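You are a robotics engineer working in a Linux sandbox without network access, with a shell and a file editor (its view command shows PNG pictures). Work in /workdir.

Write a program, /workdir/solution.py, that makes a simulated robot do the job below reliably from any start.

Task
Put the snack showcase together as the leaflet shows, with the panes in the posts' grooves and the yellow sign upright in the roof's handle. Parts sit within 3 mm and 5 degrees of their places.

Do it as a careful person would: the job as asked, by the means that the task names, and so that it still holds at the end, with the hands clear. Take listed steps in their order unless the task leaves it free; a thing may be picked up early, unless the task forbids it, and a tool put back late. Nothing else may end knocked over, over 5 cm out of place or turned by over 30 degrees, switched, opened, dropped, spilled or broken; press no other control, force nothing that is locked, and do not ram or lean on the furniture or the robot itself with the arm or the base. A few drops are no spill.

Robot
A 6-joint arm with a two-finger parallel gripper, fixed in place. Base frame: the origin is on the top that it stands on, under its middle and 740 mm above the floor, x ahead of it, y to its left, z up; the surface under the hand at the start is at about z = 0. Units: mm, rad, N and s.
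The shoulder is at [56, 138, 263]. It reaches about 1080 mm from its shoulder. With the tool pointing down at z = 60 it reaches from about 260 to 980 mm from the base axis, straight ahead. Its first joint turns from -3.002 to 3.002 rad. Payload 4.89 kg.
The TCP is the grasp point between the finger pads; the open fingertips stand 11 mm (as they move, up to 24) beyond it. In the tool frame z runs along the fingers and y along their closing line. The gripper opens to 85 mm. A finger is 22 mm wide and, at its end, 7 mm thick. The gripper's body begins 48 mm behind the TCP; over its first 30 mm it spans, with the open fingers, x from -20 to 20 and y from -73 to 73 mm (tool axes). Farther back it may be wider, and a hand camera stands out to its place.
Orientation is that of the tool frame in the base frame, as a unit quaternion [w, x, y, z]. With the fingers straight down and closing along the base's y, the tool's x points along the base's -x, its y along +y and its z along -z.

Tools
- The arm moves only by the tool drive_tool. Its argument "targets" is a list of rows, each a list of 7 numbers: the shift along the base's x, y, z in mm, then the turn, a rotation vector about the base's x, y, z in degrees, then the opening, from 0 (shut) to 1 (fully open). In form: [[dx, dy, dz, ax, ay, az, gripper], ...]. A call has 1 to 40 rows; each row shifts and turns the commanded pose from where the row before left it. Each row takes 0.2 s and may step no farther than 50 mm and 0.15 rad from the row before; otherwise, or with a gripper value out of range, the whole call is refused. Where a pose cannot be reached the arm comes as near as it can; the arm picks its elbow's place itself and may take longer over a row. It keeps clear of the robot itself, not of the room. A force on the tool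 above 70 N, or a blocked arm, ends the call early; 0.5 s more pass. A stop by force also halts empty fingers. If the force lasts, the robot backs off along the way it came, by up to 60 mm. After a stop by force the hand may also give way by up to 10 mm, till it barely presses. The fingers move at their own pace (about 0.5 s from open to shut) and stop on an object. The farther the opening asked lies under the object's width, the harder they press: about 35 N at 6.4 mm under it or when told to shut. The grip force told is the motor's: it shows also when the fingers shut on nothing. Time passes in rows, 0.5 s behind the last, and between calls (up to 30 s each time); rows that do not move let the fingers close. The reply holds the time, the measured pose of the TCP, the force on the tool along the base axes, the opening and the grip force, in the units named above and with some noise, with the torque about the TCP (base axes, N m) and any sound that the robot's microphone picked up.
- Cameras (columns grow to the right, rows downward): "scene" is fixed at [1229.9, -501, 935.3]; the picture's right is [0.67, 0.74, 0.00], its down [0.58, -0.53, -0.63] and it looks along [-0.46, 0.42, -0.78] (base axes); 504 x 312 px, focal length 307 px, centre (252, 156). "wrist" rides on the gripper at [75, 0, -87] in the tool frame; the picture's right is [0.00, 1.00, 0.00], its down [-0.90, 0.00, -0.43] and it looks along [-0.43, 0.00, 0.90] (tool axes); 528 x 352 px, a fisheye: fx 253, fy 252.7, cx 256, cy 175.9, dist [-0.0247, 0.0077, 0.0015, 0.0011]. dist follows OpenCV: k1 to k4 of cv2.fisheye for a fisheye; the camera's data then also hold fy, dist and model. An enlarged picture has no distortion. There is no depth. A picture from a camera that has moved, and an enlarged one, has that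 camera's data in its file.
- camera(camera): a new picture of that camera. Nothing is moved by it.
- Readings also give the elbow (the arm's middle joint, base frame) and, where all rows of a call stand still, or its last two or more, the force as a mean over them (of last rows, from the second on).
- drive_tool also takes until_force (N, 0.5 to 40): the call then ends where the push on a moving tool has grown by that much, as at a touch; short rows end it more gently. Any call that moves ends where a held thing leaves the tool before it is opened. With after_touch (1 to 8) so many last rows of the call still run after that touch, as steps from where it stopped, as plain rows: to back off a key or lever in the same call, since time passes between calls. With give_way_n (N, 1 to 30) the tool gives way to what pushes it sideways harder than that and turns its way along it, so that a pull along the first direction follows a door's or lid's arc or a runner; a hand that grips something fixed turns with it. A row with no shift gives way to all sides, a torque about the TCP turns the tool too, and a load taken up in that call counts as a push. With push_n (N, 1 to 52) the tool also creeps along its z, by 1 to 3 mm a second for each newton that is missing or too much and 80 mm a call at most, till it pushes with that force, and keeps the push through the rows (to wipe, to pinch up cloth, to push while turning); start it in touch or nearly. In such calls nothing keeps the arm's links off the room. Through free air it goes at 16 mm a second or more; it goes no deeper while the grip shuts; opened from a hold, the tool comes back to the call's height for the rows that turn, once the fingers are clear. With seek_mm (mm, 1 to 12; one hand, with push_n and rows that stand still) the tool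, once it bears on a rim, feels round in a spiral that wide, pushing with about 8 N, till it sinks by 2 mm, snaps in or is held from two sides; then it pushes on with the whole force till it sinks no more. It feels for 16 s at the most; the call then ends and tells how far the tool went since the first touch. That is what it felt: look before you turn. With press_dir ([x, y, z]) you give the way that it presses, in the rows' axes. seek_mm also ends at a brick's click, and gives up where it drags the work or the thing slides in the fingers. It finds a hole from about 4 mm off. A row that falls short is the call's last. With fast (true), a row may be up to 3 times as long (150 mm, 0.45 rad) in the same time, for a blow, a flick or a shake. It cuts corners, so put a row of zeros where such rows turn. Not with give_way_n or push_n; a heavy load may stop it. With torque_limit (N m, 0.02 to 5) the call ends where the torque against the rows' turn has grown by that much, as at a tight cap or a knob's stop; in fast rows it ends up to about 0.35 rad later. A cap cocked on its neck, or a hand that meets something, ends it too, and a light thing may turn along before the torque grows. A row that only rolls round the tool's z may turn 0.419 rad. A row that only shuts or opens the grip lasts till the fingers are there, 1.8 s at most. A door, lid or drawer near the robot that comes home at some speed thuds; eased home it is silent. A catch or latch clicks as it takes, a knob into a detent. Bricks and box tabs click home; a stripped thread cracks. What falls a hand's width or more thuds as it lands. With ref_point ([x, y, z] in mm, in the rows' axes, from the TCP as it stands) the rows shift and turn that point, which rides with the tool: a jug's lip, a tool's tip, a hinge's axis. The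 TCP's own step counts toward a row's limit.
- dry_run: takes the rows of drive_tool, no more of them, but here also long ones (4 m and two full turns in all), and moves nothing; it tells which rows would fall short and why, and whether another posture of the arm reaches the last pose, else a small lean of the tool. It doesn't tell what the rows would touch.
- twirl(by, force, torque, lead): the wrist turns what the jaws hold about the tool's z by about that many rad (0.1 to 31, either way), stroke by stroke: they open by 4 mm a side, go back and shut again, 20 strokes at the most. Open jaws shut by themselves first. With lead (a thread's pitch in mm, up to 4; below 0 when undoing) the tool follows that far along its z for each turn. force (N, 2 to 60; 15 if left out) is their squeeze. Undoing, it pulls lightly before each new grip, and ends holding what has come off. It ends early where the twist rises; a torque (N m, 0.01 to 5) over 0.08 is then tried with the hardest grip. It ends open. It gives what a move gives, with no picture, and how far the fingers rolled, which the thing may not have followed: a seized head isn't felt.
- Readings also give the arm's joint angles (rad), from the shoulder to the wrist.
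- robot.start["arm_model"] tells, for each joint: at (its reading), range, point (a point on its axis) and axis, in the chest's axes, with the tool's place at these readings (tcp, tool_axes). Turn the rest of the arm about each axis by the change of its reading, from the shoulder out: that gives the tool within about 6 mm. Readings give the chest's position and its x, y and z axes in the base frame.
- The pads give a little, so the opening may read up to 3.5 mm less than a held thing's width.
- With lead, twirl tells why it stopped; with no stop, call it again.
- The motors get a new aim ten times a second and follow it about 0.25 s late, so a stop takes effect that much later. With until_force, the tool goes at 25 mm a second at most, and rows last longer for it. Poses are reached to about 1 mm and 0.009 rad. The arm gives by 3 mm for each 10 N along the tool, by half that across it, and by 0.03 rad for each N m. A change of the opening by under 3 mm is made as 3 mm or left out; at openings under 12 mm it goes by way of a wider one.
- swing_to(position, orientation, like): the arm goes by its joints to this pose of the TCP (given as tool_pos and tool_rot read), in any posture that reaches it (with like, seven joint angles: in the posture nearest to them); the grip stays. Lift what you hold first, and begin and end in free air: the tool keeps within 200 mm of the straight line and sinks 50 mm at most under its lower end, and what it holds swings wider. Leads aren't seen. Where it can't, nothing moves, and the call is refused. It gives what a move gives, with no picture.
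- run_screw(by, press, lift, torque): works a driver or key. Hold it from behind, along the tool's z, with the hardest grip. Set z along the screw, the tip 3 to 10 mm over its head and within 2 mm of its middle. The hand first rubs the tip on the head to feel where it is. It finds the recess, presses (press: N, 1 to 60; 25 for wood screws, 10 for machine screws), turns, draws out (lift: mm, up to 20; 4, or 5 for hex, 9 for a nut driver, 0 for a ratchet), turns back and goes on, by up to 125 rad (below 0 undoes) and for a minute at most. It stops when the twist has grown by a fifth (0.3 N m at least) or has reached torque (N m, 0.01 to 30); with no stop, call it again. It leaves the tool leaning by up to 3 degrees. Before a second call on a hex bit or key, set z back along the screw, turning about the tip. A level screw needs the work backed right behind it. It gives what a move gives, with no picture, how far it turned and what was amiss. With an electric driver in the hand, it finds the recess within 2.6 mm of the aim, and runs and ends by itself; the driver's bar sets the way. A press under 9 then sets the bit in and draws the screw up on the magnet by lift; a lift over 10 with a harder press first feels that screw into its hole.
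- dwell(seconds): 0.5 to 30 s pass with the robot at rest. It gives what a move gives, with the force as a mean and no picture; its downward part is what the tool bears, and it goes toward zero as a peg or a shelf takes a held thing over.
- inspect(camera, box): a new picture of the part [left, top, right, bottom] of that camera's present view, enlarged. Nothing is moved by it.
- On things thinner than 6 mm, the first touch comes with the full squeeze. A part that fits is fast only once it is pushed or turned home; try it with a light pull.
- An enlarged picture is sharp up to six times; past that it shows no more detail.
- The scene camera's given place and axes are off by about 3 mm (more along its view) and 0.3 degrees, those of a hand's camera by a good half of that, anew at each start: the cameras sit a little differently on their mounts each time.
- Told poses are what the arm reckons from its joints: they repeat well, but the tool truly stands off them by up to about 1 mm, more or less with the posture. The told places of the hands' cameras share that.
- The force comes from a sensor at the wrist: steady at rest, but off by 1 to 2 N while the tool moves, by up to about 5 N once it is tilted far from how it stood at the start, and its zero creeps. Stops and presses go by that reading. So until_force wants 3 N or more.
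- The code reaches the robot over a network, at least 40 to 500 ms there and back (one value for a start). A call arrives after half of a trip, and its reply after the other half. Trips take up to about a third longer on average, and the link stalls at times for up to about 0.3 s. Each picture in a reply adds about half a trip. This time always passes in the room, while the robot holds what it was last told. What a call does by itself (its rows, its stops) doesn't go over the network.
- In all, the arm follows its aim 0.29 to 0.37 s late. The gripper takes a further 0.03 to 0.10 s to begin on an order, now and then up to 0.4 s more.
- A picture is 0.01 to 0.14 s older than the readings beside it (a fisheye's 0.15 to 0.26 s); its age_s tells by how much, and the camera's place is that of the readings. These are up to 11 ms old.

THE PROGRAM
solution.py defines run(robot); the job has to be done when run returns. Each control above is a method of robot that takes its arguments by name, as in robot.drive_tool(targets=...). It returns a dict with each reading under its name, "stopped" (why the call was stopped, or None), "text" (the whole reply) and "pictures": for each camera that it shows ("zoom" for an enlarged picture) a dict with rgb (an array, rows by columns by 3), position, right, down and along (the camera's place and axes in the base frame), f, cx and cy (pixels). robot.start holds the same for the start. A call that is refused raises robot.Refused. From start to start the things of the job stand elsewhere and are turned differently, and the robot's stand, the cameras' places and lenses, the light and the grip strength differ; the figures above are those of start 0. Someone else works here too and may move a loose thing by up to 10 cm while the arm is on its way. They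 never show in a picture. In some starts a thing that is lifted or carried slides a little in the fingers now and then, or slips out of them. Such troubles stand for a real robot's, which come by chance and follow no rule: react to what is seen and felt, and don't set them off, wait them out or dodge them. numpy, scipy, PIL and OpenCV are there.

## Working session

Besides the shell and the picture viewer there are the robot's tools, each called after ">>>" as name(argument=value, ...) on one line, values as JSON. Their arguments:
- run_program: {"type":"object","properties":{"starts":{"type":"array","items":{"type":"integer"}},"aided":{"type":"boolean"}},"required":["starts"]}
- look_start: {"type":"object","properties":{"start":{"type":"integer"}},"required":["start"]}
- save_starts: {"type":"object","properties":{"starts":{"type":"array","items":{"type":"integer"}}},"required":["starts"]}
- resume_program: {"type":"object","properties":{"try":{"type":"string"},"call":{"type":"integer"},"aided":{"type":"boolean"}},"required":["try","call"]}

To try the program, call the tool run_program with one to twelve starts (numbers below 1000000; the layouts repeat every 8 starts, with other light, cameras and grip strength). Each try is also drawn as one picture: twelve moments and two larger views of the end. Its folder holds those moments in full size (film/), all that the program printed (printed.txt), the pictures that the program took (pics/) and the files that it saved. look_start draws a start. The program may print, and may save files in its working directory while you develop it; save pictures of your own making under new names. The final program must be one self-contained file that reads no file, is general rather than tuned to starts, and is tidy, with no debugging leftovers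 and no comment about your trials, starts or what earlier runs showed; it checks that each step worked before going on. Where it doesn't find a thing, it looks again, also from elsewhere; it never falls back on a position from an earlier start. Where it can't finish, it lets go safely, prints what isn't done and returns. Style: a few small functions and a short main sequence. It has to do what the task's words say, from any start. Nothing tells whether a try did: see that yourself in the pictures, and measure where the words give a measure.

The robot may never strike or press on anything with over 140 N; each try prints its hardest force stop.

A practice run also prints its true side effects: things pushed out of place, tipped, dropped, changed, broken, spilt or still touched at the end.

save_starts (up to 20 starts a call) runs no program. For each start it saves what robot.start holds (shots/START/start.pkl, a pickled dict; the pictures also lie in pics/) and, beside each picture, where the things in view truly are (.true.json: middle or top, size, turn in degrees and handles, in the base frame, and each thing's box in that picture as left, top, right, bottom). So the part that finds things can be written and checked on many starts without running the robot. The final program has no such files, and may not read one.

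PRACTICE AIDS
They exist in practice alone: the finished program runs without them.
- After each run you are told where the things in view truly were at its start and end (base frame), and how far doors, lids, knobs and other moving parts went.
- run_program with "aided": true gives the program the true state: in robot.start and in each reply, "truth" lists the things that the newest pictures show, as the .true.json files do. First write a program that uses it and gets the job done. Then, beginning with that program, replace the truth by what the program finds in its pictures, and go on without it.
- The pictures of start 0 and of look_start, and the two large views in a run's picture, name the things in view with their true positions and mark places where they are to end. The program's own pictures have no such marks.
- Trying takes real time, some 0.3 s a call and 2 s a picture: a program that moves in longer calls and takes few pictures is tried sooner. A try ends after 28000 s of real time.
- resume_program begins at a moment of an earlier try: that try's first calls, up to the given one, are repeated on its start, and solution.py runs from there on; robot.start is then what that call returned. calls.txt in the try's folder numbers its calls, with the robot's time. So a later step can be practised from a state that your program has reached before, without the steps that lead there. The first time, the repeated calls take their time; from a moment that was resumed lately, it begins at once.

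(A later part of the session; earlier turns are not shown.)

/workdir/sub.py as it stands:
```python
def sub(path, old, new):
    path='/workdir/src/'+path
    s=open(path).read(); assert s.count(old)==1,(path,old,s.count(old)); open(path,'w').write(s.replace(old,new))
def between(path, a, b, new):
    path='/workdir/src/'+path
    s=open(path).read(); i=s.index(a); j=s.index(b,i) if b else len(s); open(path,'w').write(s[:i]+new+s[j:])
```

>>> run_program(starts=[32,33,34,35,36,37,38,39,40,41,42,43])

```text
start 32: the program ran to its end; ended at 701 s after 406 calls; force stops 0; side effects: none; picture: runs/018_start32/film.png
truly, at the start (base frame, mm): showcase base middle [602.0, -119.0, 29.0], turned -2.0 degrees; water pan middle [397.0, 60.0, 14.0], turned 1.0 degrees; snack tray middle [831.0, -202.0, 10.0], turned 0.0 degrees; snack tray middle [925.0, -163.0, 10.0], turned 3.0 degrees; snack tray middle [1075.0, -170.0, 10.0], turned -12.0 degrees; corner post middle [606.0, 34.0, 84.0], turned -1.0 degrees; corner post middle [666.0, 33.0, 84.0], turned -1.0 degrees; corner post middle [726.0, 31.0, 84.0], turned -1.0 degrees; corner post middle [786.0, 30.0, 84.0], turned -1.0 degrees; short pane middle [939.0, 37.0, 70.0], turned -26.0 degrees; short pane middle [953.0, 67.0, 70.0], turned -26.0 degrees; long pane middle [968.0, 96.0, 70.0], turned -26.0 degrees; long pane middle [982.0, 126.0, 70.0], turned -26.0 degrees; showcase roof middle [271.0, -141.0, 20.0], turned -6.0 degrees; snack sign middle [923.0, 6.0, 36.0], turned -26.0 degrees; post block middle [696.0, 32.0, 12.0], turned -1.0 degrees
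truly, at the end (base frame, mm): showcase base middle [605.0, -122.0, 29.0], turned -1.0 degrees; snack tray middle [684.0, -123.0, 62.0], turned -1.0 degrees; corner post middle [473.0, -200.0, 102.0], turned -1.0 degrees; corner post middle [733.0, -204.0, 102.0], turned -1.0 degrees; corner post middle [736.0, -43.0, 102.0], turned -1.0 degrees; short pane middle [735.0, -125.0, 116.0], turned 89.0 degrees; long pane middle [604.0, -202.0, 116.0], turned -1.0 degrees; showcase roof middle [605.0, -123.0, 192.0], turned 0.0 degrees; snack sign middle [600.0, -123.0, 228.0], turned -1.0 degrees; post block middle [696.0, 32.0, 12.0], turned -2.0 degrees
roof: it does not go home
sign: it does not go home

start 33: the program ran to its end; ended at 535 s after 362 calls; force stops 0; side effects: sw pane2 is still touched; picture: runs/018_start33/film.png
truly, at the start (base frame, mm): showcase base middle [599.0, -116.0, 29.0], turned 2.0 degrees; water pan middle [268.0, -2.0, 14.0], turned 15.0 degrees; snack tray middle [811.0, -232.0, 10.0], turned 6.0 degrees; snack tray middle [917.0, -243.0, 10.0], turned -5.0 degrees; snack tray middle [1079.0, -191.0, 10.0], turned 19.0 degrees; corner post middle [475.0, 49.0, 84.0], turned 1.0 degrees; corner post middle [535.0, 50.0, 84.0], turned 1.0 degrees; corner post middle [595.0, 51.0, 84.0], turned 1.0 degrees; corner post middle [655.0, 53.0, 84.0], turned 1.0 degrees; short pane middle [890.0, -72.0, 70.0], turned -3.0 degrees; short pane middle [892.0, -39.0, 70.0], turned -3.0 degrees; long pane middle [894.0, -6.0, 70.0], turned -3.0 degrees; long pane middle [896.0, 27.0, 70.0], turned -3.0 degrees; showcase roof middle [261.0, -189.0, 20.0], turned 2.0 degrees; snack sign middle [888.0, -107.0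, 36.0], turned -3.0 degrees
truly, at the end (base frame, mm): showcase base middle [599.0, -116.0, 29.0], turned 2.0 degrees; water pan middle [599.0, -116.0, 36.0], turned 2.0 degrees; snack tray middle [600.0, -117.0, 62.0], turned 1.0 degrees; snack tray middle [522.0, -119.0, 62.0], turned 1.0 degrees; snack tray middle [679.0, -114.0, 62.0], turned 1.0 degrees; corner post middle [472.0, -200.0, 102.0], turned 2.0 degrees; corner post middle [467.0, -39.0, 102.0], turned 2.0 degrees; corner post middle [732.0, -192.0, 102.0], turned 2.0 degrees; corner post middle [727.0, -32.0, 102.0], turned 1.0 degrees; short pane middle [470.0, -119.0, 116.0], turned 92.0 degrees; short pane middle [730.0, -112.0, 116.0], turned 92.0 degrees; long pane middle [574.0, -37.0, 284.0], turned 2.0 degrees; long pane middle [896.0, 27.0, 70.0], turned -3.0 degrees; showcase roof middle [261.0, -189.0, 20.0], turned 2.0 degrees; snack sign middle [888.0, -106.0, 36.0], turned -3.0 degrees; post block middle [565.0, 51.0, 12.0], turned 1.0 degrees
long pane: it does not go home
long pane: it does not go home
long pane: it does not go home
long pane: it does not go home
long pane: it does not go home
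long pane: it does not go home
long pane: it does not go home
long pane: it does not go home

start 34: the program ran to its end; ended at 609 s after 376 calls; force stops 0; side effects: sw pane1 is still touched; picture: runs/018_start34/film.png
truly, at the start (base frame, mm): showcase base middle [600.0, -129.0, 29.0], turned 9.0 degrees; water pan middle [262.0, -13.0, 14.0], turned 1.0 degrees; snack tray middle [827.0, -242.0, 10.0], turned 0.0 degrees; snack tray middle [932.0, -235.0, 10.0], turned 1.0 degrees; snack tray middle [1067.0, -223.0, 10.0], turned -11.0 degrees; corner post middle [541.0, 53.0, 84.0], turned -4.0 degrees; corner post middle [601.0, 49.0, 84.0], turned -4.0 degrees; corner post middle [661.0, 46.0, 84.0], turned -4.0 degrees; corner post middle [721.0, 42.0, 84.0], turned -4.0 degrees; short pane middle [958.0, -54.0, 70.0], turned -9.0 degrees; short pane middle [963.0, -22.0, 70.0], turned -9.0 degrees; long pane middle [968.0, 11.0, 70.0], turned -9.0 degrees; long pane middle [973.0, 44.0, 70.0], turned -9.0 degrees; showcase roof middle [271.0, -183.0, 20.0], turned 2.0 degrees; snack sign middle [953.0, -89.0, 36.0], turned -9.0 degrees
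truly, at the end (base frame, mm): showcase base middle [600.0, -129.0, 29.0], turned 9.0 degrees; water pan middle [600.0, -129.0, 36.0], turned 9.0 degrees; snack tray middle [601.0, -130.0, 62.0], turned 9.0 degrees; snack tray middle [523.0, -142.0, 62.0], turned 9.0 degrees; snack tray middle [679.0, -117.0, 62.0], turned 9.0 degrees; corner post middle [484.0, -229.0, 102.0], turned 9.0 degrees; corner post middle [459.0, -71.0, 102.0], turned 9.0 degrees; corner post middle [741.0, -187.0, 102.0], turned 9.0 degrees; corner post middle [716.0, -29.0, 102.0], turned 9.0 degrees; short pane middle [471.0, -150.0, 116.0], turned 99.0 degrees; short pane middle [727.0, -100.0, 269.0], turned 99.0 degrees; long pane middle [968.0, 11.0, 70.0], turned -8.0 degrees; long pane middle [973.0, 44.0, 70.0], turned -8.0 degrees; showcase roof middle [271.0, -183.0, 20.0], turned 2.0 degrees; snack sign middle [953.0, -89.0, 36.0], turned -9.0 degrees; post block middle [631.0, 46.0, 12.0], turned -4.0 degrees
tray: it slipped out of the fingers
short pane: it does not go home
short pane: it does not go home
short pane: it does not go home
short pane: it does not go home
short pane: it does not go home
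short pane: it does not go home
short pane: it does not go home
short pane: it does not go home

start 35: the program ran to its end; ended at 617 s after 380 calls; force stops 0; side effects: sw pane2 is still touched; picture: runs/018_start35/film.png
truly, at the start (base frame, mm): showcase base middle [613.0, -68.0, 29.0], turned 0.0 degrees; water pan middle [319.0, 50.0, 14.0], turned 6.0 degrees; snack tray middle [816.0, -170.0, 10.0], turned 1.0 degrees; snack tray middle [916.0, -184.0, 10.0], turned -4.0 degrees; snack tray middle [1031.0, -201.0, 10.0], turned -8.0 degrees; corner post middle [578.0, 91.0, 84.0], turned 1.0 degrees; corner post middle [638.0, 93.0, 84.0], turned 1.0 degrees; corner post middle [698.0, 94.0, 84.0], turned 1.0 degrees; corner post middle [758.0, 95.0, 84.0], turned 1.0 degrees; short pane middle [943.0, 21.0, 70.0], turned -31.0 degrees; short pane middle [959.0, 49.0, 70.0], turned -31.0 degrees; long pane middle [976.0, 78.0, 70.0], turned -31.0 degrees; long pane middle [993.0, 106.0, 70.0], turned -31.0 degrees; showcase roof middle [254.0, -162.0, 20.0], turned 0.0 degrees; snack sign middle [925.0, -9.0, 36.0], turned -31.0 degrees; post block middle [668.0, 93.0, 12.0], turned 1.0 degrees
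truly, at the end (base frame, mm): showcase base middle [613.0, -68.0, 29.0], turned 0.0 degrees; water pan middle [613.0, -67.0, 36.0], turned 0.0 degrees; snack tray middle [613.0, -68.0, 62.0], turned -1.0 degrees; snack tray middle [534.0, -68.0, 62.0], turned 0.0 degrees; snack tray middle [692.0, -69.0, 62.0], turned 0.0 degrees; corner post middle [482.0, -147.0, 102.0], turned 0.0 degrees; corner post middle [483.0, 13.0, 102.0], turned 0.0 degrees; corner post middle [742.0, -148.0, 102.0], turned 0.0 degrees; corner post middle [743.0, 11.0, 102.0], turned 0.0 degrees; short pane middle [483.0, -67.0, 116.0], turned 90.0 degrees; short pane middle [743.0, -68.0, 116.0], turned 90.0 degrees; long pane middle [595.0, 13.0, 278.0], turned 0.0 degrees; long pane middle [994.0, 107.0, 70.0], turned -31.0 degrees; showcase roof middle [254.0, -162.0, 20.0], turned 0.0 degrees; snack sign middle [925.0, -8.0, 36.0], turned -31.0 degrees; post block middle [668.0, 93.0, 12.0], turned 1.0 degrees
long pane: it does not go home
long pane: it does not go home
long pane: it does not go home
long pane: it does not go home
long pane: it does not go home
long pane: it does not go home
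long pane: it does not go home
long pane: it does not go home

start 36: the program crashed; ended at 78 s after 46 calls; force stops 0; side effects: none; picture: runs/018_start36/film.png
truly, at the start (base frame, mm): showcase base middle [592.0, -177.0, 29.0], turned -9.0 degrees; water pan middle [298.0, -34.0, 14.0], turned -6.0 degrees; snack tray middle [816.0, -262.0, 10.0], turned -5.0 degrees; snack tray middle [915.0, -306.0, 10.0], turned 1.0 degrees; snack tray middle [1040.0, -283.0, 10.0], turned 22.0 degrees; corner post middle [576.0, 28.0, 84.0], turned -3.0 degrees; corner post middle [636.0, 25.0, 84.0], turned -3.0 degrees; corner post middle [696.0, 21.0, 84.0], turned -3.0 degrees; corner post middle [756.0, 18.0, 84.0], turned -3.0 degrees; short pane middle [917.0, -45.0, 70.0], turned -19.0 degrees; short pane middle [927.0, -14.0, 70.0], turned -19.0 degrees; long pane middle [938.0, 17.0, 70.0], turned -19.0 degrees; long pane middle [948.0, 49.0, 70.0], turned -19.0 degrees; showcase roof middle [254.0, -238.0, 20.0], turned 6.0 degrees; snack sign middle [906.0, -78.0, 36.0], turned -19.0 degrees; post block middle [666.0, 23.0, 12.0], turned -3.0 degrees
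truly, at the end (base frame, mm): showcase base middle [592.0, -177.0, 29.0], turned -9.0 degrees; water pan middle [244.0, -15.0, 14.0], turned -6.0 degrees; snack tray middle [816.0, -262.0, 10.0], turned -5.0 degrees; snack tray middle [915.0, -306.0, 10.0], turned 1.0 degrees; snack tray middle [1040.0, -283.0, 10.0], turned 22.0 degrees; corner post middle [576.0, 28.0, 84.0], turned -3.0 degrees; corner post middle [636.0, 25.0, 84.0], turned -3.0 degrees; corner post middle [696.0, 21.0, 84.0], turned -3.0 degrees; corner post middle [756.0, 18.0, 84.0], turned -3.0 degrees; short pane middle [917.0, -45.0, 70.0], turned -19.0 degrees; short pane middle [927.0, -14.0, 70.0], turned -19.0 degrees; long pane middle [938.0, 17.0, 70.0], turned -19.0 degrees; long pane middle [948.0, 49.0, 70.0], turned -19.0 degrees; showcase roof middle [254.0, -238.0, 20.0], turned 6.0 degrees; snack sign middle [906.0, -78.0, 36.0], turned -19.0 degrees; leaflet middle [364.0, 189.0, 133.0], turned -5.0 degrees
water pan: it is no longer where it was
water pan: the fingers met something
Traceback (most recent call last):
  File "solution.py", line 873, in run
    if not install(site, part, place):
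           ~~~~~~~^^^^^^^^^^^^^^^^^^^
  File "solution.py", line 840, in install
    take(arm, part, *locate(site, part))
                     ~~~~~~^^^^^^^^^^^^
  File "solution.py", line 720, in locate
    return find(site, part), part.grasp
           ~~~~^^^^^^^^^^^^
  File "solution.py", line 575, in find
    pose, support = look_over(site.arm, part, rough, (20, 20, 0, 0, 0, 7))
                    ~~~~~~~~~^^^^^^^^^^^^^^^^^^^^^^^^^^^^^^^^^^^^^^^^^^^^^
  File "solution.py", line 525, in look_over
    travel(arm, viewpoint(pose @ aside, distance, yaw_of(pose), lean, slant))
    ~~~~~~^^^^^^^^^^^^^^^^^^^^^^^^^^^^^^^^^^^^^^^^^^^^^^^^^^^^^^^^^^^^^^^^^^^
  File "solution.py", line 495, in travel
    arm.go(*way, step=35 if arm.held else 45, rest=2)
    ~~~~~~^^^^^^^^^^^^^^^^^^^^^^^^^^^^^^^^^^^^^^^^^^^
  File "solution.py", line 442, in go
    if not self.follow(poses, step, rest) and not self.stopped:
           ~~~~~~~~~~~^^^^^^^^^^^^^^^^^^^
  File "solution.py", line 434, in follow
    self.drive([[*(b[:3, 3] - a[:3, 3]), *turn_of(b @ inv(a))] for a, b in zip(piece, piece[1:])], **options)
    ~~~~~~~~~~^^^^^^^^^^^^^^^^^^^^^^^^^^^^^^^^^^^^^^^^^^^^^^^^^^^^^^^^^^^^^^^^^^^^^^^^^^^^^^^^^^^^^^^^^^^^^^^
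  File "solution.py", line 421, in drive
    self.read(self.robot.drive_tool(targets=[[*map(float, row), self.opening] for row in rows], **options))
              ~~~~~~~~~~~~~~~~~~~~~^^^^^^^^^^^^^^^^^^^^^^^^^^^^^^^^^^^^^^^^^^^^^^^^^^^^^^^^^^^^^^^^^^^^^^^
  File "solution.py", line 908, in call
    return getattr(self._r, name)(**k)
           ~~~~~~~~~~~~~~~~~~~~~~^^^^^
Refused: row 2 steps farther than a row can; nothing moved

start 37: the program ran to its end; ended at 316 s after 217 calls; force stops 0; side effects: none; picture: runs/018_start37/film.png
truly, at the start (base frame, mm): showcase base middle [605.0, -151.0, 29.0], turned 4.0 degrees; water pan middle [283.0, -17.0, 14.0], turned 0.0 degrees; snack tray middle [822.0, -222.0, 10.0], turned -9.0 degrees; snack tray middle [926.0, -222.0, 10.0], turned 1.0 degrees; snack tray middle [1054.0, -192.0, 10.0], turned -1.0 degrees; corner post middle [450.0, 43.0, 84.0], turned -12.0 degrees; corner post middle [508.0, 30.0, 84.0], turned -12.0 degrees; corner post middle [567.0, 18.0, 84.0], turned -12.0 degrees; corner post middle [626.0, 6.0, 84.0], turned -12.0 degrees; short pane middle [937.0, -17.0, 70.0], turned 14.0 degrees; short pane middle [929.0, 15.0, 70.0], turned 14.0 degrees; long pane middle [921.0, 47.0, 70.0], turned 14.0 degrees; long pane middle [914.0, 79.0, 70.0], turned 14.0 degrees; showcase roof middle [243.0, -205.0, 20.0], turned 4.0 degrees; snack sign middle [945.0, -51.0, 36.0], turned 14.0 degrees
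truly, at the end (base frame, mm): showcase base middle [605.0, -151.0, 29.0], turned 4.0 degrees; water pan middle [605.0, -151.0, 36.0], turned 5.0 degrees; snack tray middle [605.0, -151.0, 62.0], turned 4.0 degrees; snack tray middle [526.0, -158.0, 62.0], turned 4.0 degrees; snack tray middle [881.0, -282.0, 10.0], turned -174.0 degrees; corner post middle [450.0, 43.0, 84.0], turned -12.0 degrees; corner post middle [508.0, 30.0, 84.0], turned -12.0 degrees; corner post middle [567.0, 18.0, 84.0], turned -12.0 degrees; corner post middle [626.0, 6.0, 84.0], turned -12.0 degrees; short pane middle [937.0, -17.0, 70.0], turned 14.0 degrees; short pane middle [929.0, 15.0, 70.0], turned 14.0 degrees; long pane middle [921.0, 47.0, 70.0], turned 14.0 degrees; long pane middle [914.0, 79.0, 70.0], turned 14.0 degrees; showcase roof middle [243.0, -205.0, 20.0], turned 4.0 degrees; snack sign middle [945.0, -51.0, 36.0], turned 14.0 degrees; pane stand middle [930.0, 13.0, 13.0], turned 14.0 degrees
tray: it slipped out of the fingers
tray: the fingers met something
tray: the fingers met something
tray: the fingers met something
tray: the fingers met something
tray: the fingers met something
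tray: the fingers met something
tray: the fingers met something

start 38: the program ran to its end; ended at 781 s after 474 calls; force stops 0; side effects: none; picture: runs/018_start38/film.png
truly, at the start (base frame, mm): showcase base middle [604.0, -165.0, 29.0], turned 4.0 degrees; water pan middle [295.0, -12.0, 14.0], turned 19.0 degrees; snack tray middle [819.0, -289.0, 10.0], turned 6.0 degrees; snack tray middle [927.0, -295.0, 10.0], turned -6.0 degrees; snack tray middle [1055.0, -252.0, 10.0], turned -13.0 degrees; corner post middle [446.0, -16.0, 84.0], turned 7.0 degrees; corner post middle [506.0, -9.0, 84.0], turned 7.0 degrees; corner post middle [565.0, -2.0, 84.0], turned 7.0 degrees; corner post middle [625.0, 5.0, 84.0], turned 7.0 degrees; short pane middle [860.0, -37.0, 70.0], turned -25.0 degrees; short pane middle [874.0, -7.0, 70.0], turned -25.0 degrees; long pane middle [888.0, 23.0, 70.0], turned -25.0 degrees; long pane middle [901.0, 53.0, 70.0], turned -25.0 degrees; showcase roof middle [283.0, -220.0, 20.0], turned 0.0 degrees; snack sign middle [846.0, -69.0, 36.0], turned -25.0 degrees
truly, at the end (base frame, mm): showcase base middle [604.0, -165.0, 29.0], turned 4.0 degrees; snack tray middle [605.0, -165.0, 62.0], turned 4.0 degrees; snack tray middle [684.0, -158.0, 62.0], turned 4.0 degrees; corner post middle [480.0, -254.0, 102.0], turned 4.0 degrees; corner post middle [740.0, -235.0, 102.0], turned 4.0 degrees; corner post middle [728.0, -76.0, 102.0], turned 4.0 degrees; short pane middle [734.0, -155.0, 116.0], turned 94.0 degrees; long pane middle [599.0, -85.0, 116.0], turned 4.0 degrees; long pane middle [610.0, -244.0, 116.0], turned 4.0 degrees; showcase roof middle [604.0, -165.0, 192.0],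 turned 4.0 degrees; snack sign middle [847.0, -68.0, 36.0], turned -24.0 degrees; pane stand middle [874.0, -8.0, 13.0], turned -24.0 degrees
sign: the fingers met something
sign: the fingers met something
sign: the fingers met something
sign: the fingers met something
sign: the fingers met something
sign: the fingers met something
sign: the fingers met something
sign: the fingers met something

start 39: the program crashed; ended at 65 s after 35 calls; force stops 0; side effects: none; picture: runs/018_start39/film.png
truly, at the start (base frame, mm): showcase base middle [596.0, -165.0, 29.0], turned -9.0 degrees; water pan middle [247.0, -17.0, 14.0], turned -21.0 degrees; snack tray middle [822.0, -174.0, 10.0], turned -2.0 degrees; snack tray middle [920.0, -222.0, 10.0], turned 6.0 degrees; snack tray middle [1079.0, -201.0, 10.0], turned 12.0 degrees; corner post middle [522.0, 20.0, 84.0], turned 8.0 degrees; corner post middle [582.0, 28.0, 84.0], turned 8.0 degrees; corner post middle [641.0, 36.0, 84.0], turned 8.0 degrees; corner post middle [701.0, 45.0, 84.0], turned 8.0 degrees; short pane middle [913.0, 29.0, 70.0], turned 35.0 degrees; short pane middle [894.0, 56.0, 70.0], turned 35.0 degrees; long pane middle [875.0, 83.0, 70.0], turned 35.0 degrees; long pane middle [856.0, 110.0, 70.0], turned 35.0 degrees; showcase roof middle [266.0, -212.0, 20.0], turned 1.0 degrees; snack sign middle [933.0, 0.0, 36.0], turned 35.0 degrees; leaflet middle [354.0, 237.0, 133.0], turned 6.0 degrees
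truly, at the end (base frame, mm): showcase base middle [596.0, -165.0, 29.0], turned -9.0 degrees; water pan middle [247.0, -17.0, 14.0], turned -21.0 degrees; snack tray middle [822.0, -174.0, 10.0], turned -2.0 degrees; snack tray middle [920.0, -222.0, 10.0], turned 6.0 degrees; snack tray middle [1079.0, -201.0, 10.0], turned 12.0 degrees; corner post middle [522.0, 20.0, 84.0], turned 8.0 degrees; corner post middle [582.0, 28.0, 84.0], turned 8.0 degrees; corner post middle [641.0, 36.0, 84.0], turned 8.0 degrees; corner post middle [701.0, 45.0, 84.0], turned 8.0 degrees; short pane middle [913.0, 29.0, 70.0], turned 35.0 degrees; short pane middle [894.0, 56.0, 70.0], turned 35.0 degrees; long pane middle [875.0, 83.0, 70.0], turned 35.0 degrees; long pane middle [856.0, 110.0, 70.0], turned 35.0 degrees; showcase roof middle [266.0, -212.0, 20.0], turned 1.0 degrees; snack sign middle [933.0, 0.0, 36.0], turned 35.0 degrees; leaflet middle [354.0, 237.0, 133.0], turned 6.0 degrees
water pan: the fingers met something
Traceback (most recent call last):
  File "solution.py", line 873, in run
    if not install(site, part, place):
           ~~~~~~~^^^^^^^^^^^^^^^^^^^
  File "solution.py", line 840, in install
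    take(arm, part, *locate(site, part))
                     ~~~~~~^^^^^^^^^^^^
  File "solution.py", line 720, in locate
    return find(site, part), part.grasp
           ~~~~^^^^^^^^^^^^
  File "solution.py", line 575, in find
    pose, support = look_over(site.arm, part, rough, (20, 20, 0, 0, 0, 7))
                    ~~~~~~~~~^^^^^^^^^^^^^^^^^^^^^^^^^^^^^^^^^^^^^^^^^^^^^
  File "solution.py", line 525, in look_over
    travel(arm, viewpoint(pose @ aside, distance, yaw_of(pose), lean, slant))
    ~~~~~~^^^^^^^^^^^^^^^^^^^^^^^^^^^^^^^^^^^^^^^^^^^^^^^^^^^^^^^^^^^^^^^^^^^
  File "solution.py", line 495, in travel
    arm.go(*way, step=35 if arm.held else 45, rest=2)
    ~~~~~~^^^^^^^^^^^^^^^^^^^^^^^^^^^^^^^^^^^^^^^^^^^
  File "solution.py", line 442, in go
    if not self.follow(poses, step, rest) and not self.stopped:
           ~~~~~~~~~~~^^^^^^^^^^^^^^^^^^^
  File "solution.py", line 434, in follow
    self.drive([[*(b[:3, 3] - a[:3, 3]), *turn_of(b @ inv(a))] for a, b in zip(piece, piece[1:])], **options)
    ~~~~~~~~~~^^^^^^^^^^^^^^^^^^^^^^^^^^^^^^^^^^^^^^^^^^^^^^^^^^^^^^^^^^^^^^^^^^^^^^^^^^^^^^^^^^^^^^^^^^^^^^^
  File "solution.py", line 421, in drive
    self.read(self.robot.drive_tool(targets=[[*map(float, row), self.opening] for row in rows], **options))
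              ~~~~~~~~~~~~~~~~~~~~~^^^^^^^^^^^^^^^^^^^^^^^^^^^^^^^^^^^^^^^^^^^^^^^^^^^^^^^^^^^^^^^^^^^^^^^
  File "solution.py", line 908, in call
    return getattr(self._r, name)(**k)
           ~~~~~~~~~~~~~~~~~~~~~~^^^^^
Refused: row 2 steps farther than a row can; nothing moved

start 40: the program ran to its end; ended at 860 s after 416 calls; force stops 0; side effects: none; picture: runs/018_start40/film.png
truly, at the start (base frame, mm): showcase base middle [602.0, -119.0, 29.0], turned -2.0 degrees; water pan middle [397.0, 60.0, 14.0], turned 1.0 degrees; snack tray middle [831.0, -202.0, 10.0], turned 0.0 degrees; snack tray middle [925.0, -163.0, 10.0], turned 3.0 degrees; snack tray middle [1075.0, -170.0, 10.0], turned -12.0 degrees; corner post middle [606.0, 34.0, 84.0], turned -1.0 degrees; corner post middle [666.0, 33.0, 84.0], turned -1.0 degrees; corner post middle [726.0, 31.0, 84.0], turned -1.0 degrees; corner post middle [786.0, 30.0, 84.0], turned -1.0 degrees; short pane middle [939.0, 37.0, 70.0], turned -26.0 degrees; short pane middle [953.0, 67.0, 70.0], turned -26.0 degrees; long pane middle [968.0, 96.0, 70.0], turned -26.0 degrees; long pane middle [982.0, 126.0, 70.0], turned -26.0 degrees; showcase roof middle [271.0, -141.0, 20.0], turned -6.0 degrees; snack sign middle [923.0, 6.0, 36.0], turned -26.0 degrees; leaflet middle [259.0, 287.0, 133.0], turned 6.0 degrees
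truly, at the end (base frame, mm): showcase base middle [605.0, -122.0, 29.0], turned -1.0 degrees; snack tray middle [606.0, -123.0, 62.0], turned -1.0 degrees; snack tray middle [686.0, -123.0, 62.0], turned -1.0 degrees; corner post middle [475.0, -200.0, 102.0], turned -1.0 degrees; corner post middle [476.0, -41.0, 102.0], turned 0.0 degrees; corner post middle [734.0, -203.0, 102.0], turned 0.0 degrees; short pane middle [475.0, -121.0, 116.0], turned 89.0 degrees; long pane middle [604.0, -202.0, 116.0], turned -1.0 degrees; showcase roof middle [608.0, -122.0, 192.0], turned -1.0 degrees; snack sign middle [602.0, -122.0, 228.0], turned -1.0 degrees; post block middle [696.0, 31.0, 12.0], turned -2.0 degrees
roof: it does not go home
roof: it does not go home
roof: it does not go home
sign: it does not go home

start 41: the program ran to its end; ended at 749 s after 380 calls; force stops 0; side effects: none; picture: runs/018_start41/film.png
truly, at the start (base frame, mm): showcase base middle [599.0, -116.0, 29.0], turned 2.0 degrees; water pan middle [268.0, -2.0, 14.0], turned 15.0 degrees; snack tray middle [811.0, -232.0, 10.0], turned 6.0 degrees; snack tray middle [917.0, -243.0, 10.0], turned -5.0 degrees; snack tray middle [1079.0, -191.0, 10.0], turned 19.0 degrees; corner post middle [475.0, 49.0, 84.0], turned 1.0 degrees; corner post middle [535.0, 50.0, 84.0], turned 1.0 degrees; corner post middle [595.0, 51.0, 84.0], turned 1.0 degrees; corner post middle [655.0, 53.0, 84.0], turned 1.0 degrees; short pane middle [890.0, -72.0, 70.0], turned -3.0 degrees; short pane middle [892.0, -39.0, 70.0], turned -3.0 degrees; long pane middle [894.0, -6.0, 70.0], turned -3.0 degrees; long pane middle [896.0, 27.0, 70.0], turned -3.0 degrees; showcase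 roof middle [261.0, -189.0, 20.0], turned 2.0 degrees; snack sign middle [888.0, -107.0, 36.0], turned -3.0 degrees
truly, at the end (base frame, mm): showcase base middle [599.0, -116.0, 29.0], turned 2.0 degrees; snack tray middle [679.0, -114.0, 62.0], turned 2.0 degrees; corner post middle [472.0, -199.0, 102.0], turned 2.0 degrees; corner post middle [731.0, -192.0, 102.0], turned 2.0 degrees; corner post middle [727.0, -32.0, 102.0], turned 2.0 degrees; short pane middle [729.0, -112.0, 116.0], turned 92.0 degrees; long pane middle [602.0, -195.0, 116.0], turned 2.0 degrees; showcase roof middle [600.0, -116.0, 192.0], turned 2.0 degrees; snack sign middle [601.0, -116.0, 228.0], turned 2.0 degrees

start 42: the simulator could not run this start; take another

start 43: the program ran to its end; ended at 307 s after 209 calls; force stops 7, the hardest at 112 N; side effects: sw post2 is still touched; picture: runs/018_start43/film.png
truly, at the start (base frame, mm): showcase base middle [613.0, -68.0, 29.0], turned 0.0 degrees; water pan middle [319.0, 50.0, 14.0], turned 6.0 degrees; snack tray middle [816.0, -170.0, 10.0], turned 1.0 degrees; snack tray middle [916.0, -184.0, 10.0], turned -4.0 degrees; snack tray middle [1031.0, -201.0, 10.0], turned -8.0 degrees; corner post middle [578.0, 91.0, 84.0], turned 1.0 degrees; corner post middle [638.0, 93.0, 84.0], turned 1.0 degrees; corner post middle [698.0, 94.0, 84.0], turned 1.0 degrees; corner post middle [758.0, 95.0, 84.0], turned 1.0 degrees; short pane middle [943.0, 21.0, 70.0], turned -31.0 degrees; short pane middle [959.0, 49.0, 70.0], turned -31.0 degrees; long pane middle [976.0, 78.0, 70.0], turned -31.0 degrees; long pane middle [993.0, 106.0, 70.0], turned -31.0 degrees; showcase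 roof middle [254.0, -162.0, 20.0], turned 0.0 degrees; snack sign middle [925.0, -9.0, 36.0], turned -31.0 degrees
truly, at the end (base frame, mm): showcase base middle [613.0, -68.0, 29.0], turned 0.0 degrees; water pan middle [614.0, -68.0, 36.0], turned 0.0 degrees; snack tray middle [613.0, -69.0, 62.0], turned 0.0 degrees; snack tray middle [535.0, -68.0, 62.0], turned 0.0 degrees; snack tray middle [692.0, -68.0, 62.0], turned 0.0 degrees; corner post middle [578.0, 91.0, 84.0], turned 1.0 degrees; corner post middle [638.0, 92.0, 84.0], turned 1.0 degrees; corner post middle [750.0, 10.0, 262.0], turned 0.0 degrees; corner post middle [744.0, 11.0, 102.0], turned 0.0 degrees; short pane middle [943.0, 21.0, 70.0], turned -31.0 degrees; short pane middle [959.0, 49.0, 70.0], turned -31.0 degrees; long pane middle [976.0, 78.0, 70.0], turned -31.0 degrees; long pane middle [993.0, 106.0, 70.0], turned -31.0 degrees; showcase roof middle [254.0, -162.0, 20.0], turned 0.0 degrees; snack sign middle [925.0, -9.0, 36.0], turned -31.0 degrees; post block middle [668.0, 93.0, 12.0], turned 1.0 degrees
post: it slipped out of the fingers
post: the arm did not get there (stopped in row 15: the force on the tool passed its limit at 79 N (the readings are from after the stop); the commanded pose is now the measured one)
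post: the arm did not get there (stopped in row 4: the force on the tool passed its limit at 108 N (the readings are from after the stop); the commanded pose is now the measured one)
post: the arm did not get there (stopped in row 4: the force on the tool passed its limit at 103 N (the readings are from after the stop); the commanded pose is now the measured one)
post: the arm did not get there (stopped in row 4: the force on the tool passed its limit at 105 N (the readings are from after the stop); the commanded pose is now the measured one)
post: the arm did not get there (stopped in row 4: the force on the tool passed its limit at 109 N (the readings are from after the stop); the commanded pose is now the measured one)
post: the arm did not get there (stopped in row 4: the force on the tool passed its limit at 112 N (the readings are from after the stop); the commanded pose is now the measured one)
post: the arm did not get there (stopped in row 4: the force on the tool passed its limit at 80 N (the readings are from after the stop); the commanded pose is now the measured one)
```

```bash
cd /workdir
for s in 33 34 35 38 41; do echo "== $s"; grep -E 'n=8 .* (13[0-9]|6[0-9])\.[0-9 ]*\]|lower.*(pane|sign)' runs/018_start$s/log.txt | sed 's/  */ /g' | cut -c1-105 | head -9; done; for s in 32 40; do echo "== $s"; grep -E '\] base|!!|short \[' runs/018_start$s/log.txt | sed 's/  */ /g' | cut -c1-70; done
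```

```text
== 33
[233:361] fit45 n=8 [890.78 -69.31 132.46] -3.05 d [-0.72 4.24 -0.54 -1.81 0.07 0.11] sup 0.86
[246:388] lower short pane True [0.28 0.38 0.16 0.01 0.11 0.08] [-1.4 -1.1 1.1] [ 0.15 -0.18 -0.08]
[255:401] fit49 n=8 [892.76 -36.54 132.44] -3.06 d [-0.46 4.12 -0.56 -1.85 0.07 0.08] sup 0.86
[267:427] lower short pane True [-0.06 0.49 0.04 -0.21 0.1 -0.04] [-1.5 -1.1 0.5] [ 0.19 -0.19 -0.08]
[276:440] fit53 n=8 [908.05 -3.91 132. ] -3.14 d [13.07 4.41 -1. -1.13 -0. 0.05] sup 0.63
[291:462] lower long pane True [ 0.2 0.52 128.41 0.06 0.41 -0.09] [ 0. -0.7 -2.1] [ 0.07 -0.06 0.06]
[301:471] lower long pane True [ 0.05 -0.36 124.41 -0.08 0.05 -0. ] [ 0. -0.3 -2.1] [ 0.02 -0.06 0.02]
[310:480] lower long pane True [ -2.72 0.31 121.31 0.06 0.28 -0.09] [-0.1 -0.4 -2. ] [ 0.03 -0.07 0.04]
[318:487] lower long pane True [ 3.36 -0.47 114.91 0.04 0.28 0.02] [-0.6 -0.2 -2.8] [ 0.03 -0.14 0.04]
== 34
[257:443] fit47 n=8 [958.95 -53.81 132.51] -8.34 d [-0.86 3.53 -0.49 -1.73 0.04 0.08] sup 0.85
[271:474] lower short pane True [ 0.26 0.26 -0.15 -0.08 0.12 0.11] [ 0.2 -0.8 0.2] [0.04 0.02 0.02]
[280:489] fit51 n=8 [963.78 -21.09 132.41] -8.35 d [-0.83 3.62 -0.59 -1.67 0.05 0.12] sup 0.88
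[293:512] lower short pane True [ 0.47 0.03 134.25 -0.12 0.24 0.01] [ 0.5 -1.1 -0.9] [0.18 0.07 0.03]
[306:528] lower short pane True [ -0.17 0.03 132.45 -0.15 -0.08 0.01] [ 0.2 -0.7 -0.2] [0.09 0.03 0.01]
[316:539] lower short pane True [ -2.87 -0.34 131.15 -0.13 -0.09 -0.06] [ 0.9 -1.1 -1.4] [0.18 0.12 0.04]
[328:553] lower short pane True [ 3.24 0.28 131.15 -0.08 0.16 0.19] [ 0.8 -0.6 -1.3] [0.12 0.1 0.03]
[338:564] lower short pane True [ -4.58 -0.15 127.85 -0.23 -0.33 -0.08] [ 1.2 -1. -1.2] [0.16 0.15 0.05]
[350:579] lower short pane True [ 5.19 -0.03 128.75 -0.13 -0.09 -0.06] [ 0.1 -0.8 -1.8] [0.17 0. 0. ]
== 35
[221:380] fit45 n=8 [943.73 22.74 133.14] -30.47 d [ 0.45 3.38 0.14 -1.67 0.12 0.14] sup 0.89
[237:415] lower short pane True [-0.75 0.35 5.28 0.08 0.1 -0.15] [-0.7 -0.6 1.1] [-0.22 -0.11 -0.01]
[246:430] fit49 n=8 [960.5 51.56 132.85] -30.5 d [ 0.2 4.45 -0.15 -1.67 0.11 0.12] sup 0.85
[265:468] lower short pane True [ 0.17 -0.55 0.11 0.09 -0.1 -0.15] [-1.5 0.2 1.5] [ 0.01 -0.12 -0.01]
[274:484] fit53 n=8 [989.8 74.56 132.21] -30.63 d [13.37 5.01 -0.79 -1.21 -0.03 0.05] sup 0.69
[286:504] lower long pane True [ 0. 0.08 130.03 -0.03 -0.11 -0.14] [-1.2 -0.3 -0.8] [ 0.03 -0.1 0.05]
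[299:519] lower long pane True [ 0.12 -0.22 127.33 -0.03 -0. -0.14] [-0.5 -1. -1.1] [ 0.12 -0.02 0.07]
[309:531] lower long pane True [ -3.36 0.36 126.23 -0.04 0.24 -0.14] [-1.2 -0.5 -1.3] [ 0.06 -0.15 0.05]
[324:549] lower long pane True [ 2.13 0.16 125.03 0.32 0.11 -0.2 ] [-0.9 -0.1 -1.4] [ 0. -0.11 0.03]
== 38
[233:386] fit45 n=8 [860.49 -35.09 132.51] -24.36 d [-0.24 3.42 -0.49 -1.64 0.14 0.15] sup 0.88
[247:417] lower short pane True [ 0.02 -0.22 0.36 -0.38 -0.01 -0.14] [0.7 0.1 1.9] [-0.08 0.14 0.06]
[256:431] fit49 n=8 [874.67 -4.47 132.68] -24.29 d [-0.23 3.96 -0.32 -1.6 0.11 0.05] sup 0.87
[270:462] lower short pane True [ 0.21 -0.43 0.04 -0.33 -0. 0.04] [0.8 0.3 2. ] [-0.14 0.17 0.06]
[279:477] fit53 n=8 [887.77 25.47 132.79] -24.42 d [-0.59 3.64 -0.21 -1.54 0. -0.03] sup 0.82
[297:512] lower long pane True [-0.27 -0.03 0.03 0.16 -0.2 0.15] [ 0.2 -1.5 -0.4] [ 0.16 -0.29 0.05]
[306:524] fit57 n=8 [901.64 55.69 132.82] -24.34 d [-0.39 3.78 -0.18 -1.68 -0.02 0.02] sup 0.80
[320:554] lower long pane True [-0.08 0.54 -0.07 -0.04 -0.27 -0. ] [ 0. -1. -0.8] [ 0.12 -0.29 0.04]
[354:609] fit66 n=8 [846.38 -67.45 65.78] -24.33 d [-0.29 -0.23 -0.22 0.25 0.04 -0.1 ] sup 0.90
== 41
[231:448] fit46 n=8 [890.15 -69.36 132.97] -3.15 d [-0.08 3.85 -0.03 -1.88 0.09 0.13] sup 0.85
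[245:482] lower short pane True [-0.25 0.03 -0.06 0.14 -0.02 -0.14] [0.3 0.1 1.2] [-0.04 0.06 0.03]
[254:498] fit50 n=8 [891.95 -36.49 132.8 ] -3.2 d [-0.34 4.01 -0.2 -1.67 0.12 0.06] sup 0.87
[270:535] lower short pane True [-0.63 -0.02 -0.15 -0.04 -0.14 -0. ] [-0.2 -0.5 1. ] [-0.02 -0.03 -0.02]
[279:551] fit54 n=8 [895.21 -2.64 132.75] -3.09 d [ 1.09 4.25 -0.25 -1.64 0.03 -0.07] sup 0.83
[298:592] lower long pane True [ 0.28 -0.49 0.12 -0.15 -0.17 -0.16] [-1.3 -0.3 0.2] [ 0.04 -0.25 0.03]
[307:607] fit58 n=8 [896.67 31.38 132.77] -2.86 d [ 1.13 4.53 -0.23 -2.03 0.05 -0.12] sup 0.78
[328:652] lower long pane True [ 0.48 0.24 -0.08 0.06 -0.08 -0. ] [-0.1 0.4 0.4] [-0.09 -0.11 0. ]
[360:712] fit66 n=8 [888.86 -99.5 66.34] -2.8 d [-0.64 3.79 0.34 -3.43 -0.07 -0.15] sup 0.92
== 32
[13:22] base [ 602.07 -119.34 52. 0. 0. -2.19]
[30:56] base [ 0.35 -0.08 0.45 0. -0. 0.08] 1.0
[54:97] base [ 0.09 -0.18 0.49 -0. -0. -0.03] 1.0
[81:140] base [-0.02 -0.34 0.69 0. 0. 0.06] 1.0
[120:219] base [-0.21 -0.02 0.49 0. 0. -0.13] 0.98
[150:263] base [ 0.19 0.05 0.32 -0. 0. -0.15] 1.0
[175:298] base [-0.27 -0.75 0.8 0. -0. 0.11] 1.0
[201:336] base [-0.67 -0.38 0.17 0. 0. -0.09] 1.0
[222:367] base [-0.58 0.2 0.58 0. 0. 0.17] 0.98
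[244:403] base [ 0.08 -0.24 0.12 0. -0. -0.06] 1.0
[267:448] base [ 0.1 -0.85 0.84 0. 0. 0.13] 0.92
[290:492] base [-0.5 -0.18 -0.04 -0. -0. -0.04] 1.0
[315:539] base [-1.04 -0.42 0.51 0. -0. -0.1 ] 0.96
[337:580] short [ 277.5 -141.3 110.2] [ 371.87 -189.33 230.37]
[348:597] !! roof: it does not go home
[389:670] !! sign: it does not go home
== 40
[13:28] base [ 602.45 -119.23 52. 0. 0. -2.36]
[34:72] base [ 0.11 -0.11 0.31 0. -0. 0.08] 1.0
[60:124] base [ 0.62 -0.51 0.63 -0. 0. -0.01] 0.99
[85:172] base [-0.07 -0.37 0.67 0. 0. 0.06] 1.0
[122:259] base [-0.26 -0.03 0.25 0. 0. -0.11] 0.98
[148:305] base [-0.26 0.44 0. 0. 0. -0.17] 1.0
[169:341] base [-0.21 0. 0.96 0. -0. 0.05] 1.0
[191:379] base [-0.92 -0.46 0.28 0. -0. -0.1 ] 0.96
[211:415] base [-0.29 -0.06 0.68 0. 0. 0.19] 0.92
[234:460] base [-0.25 -0.61 0.01 0. -0. -0. ] 0.98
[259:515] base [ 0.16 -0.14 0.65 0. 0. 0.27] 0.9
[281:564] base [-0.58 -0.02 -0.05 -0. 0. -0.12] 1.0
[305:615] base [-0.71 0.11 -0.05 -0. 0. 0.06] 1.0
[327:663] short [ 276.6 -141.1 111.3] [ 371.27 -189.33 229.98]
[336:680] !! roof: it does not go home
[347:711] !! roof: it does not go home
[359:744] !! roof: it does not go home
[398:824] !! sign: it does not go home
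```

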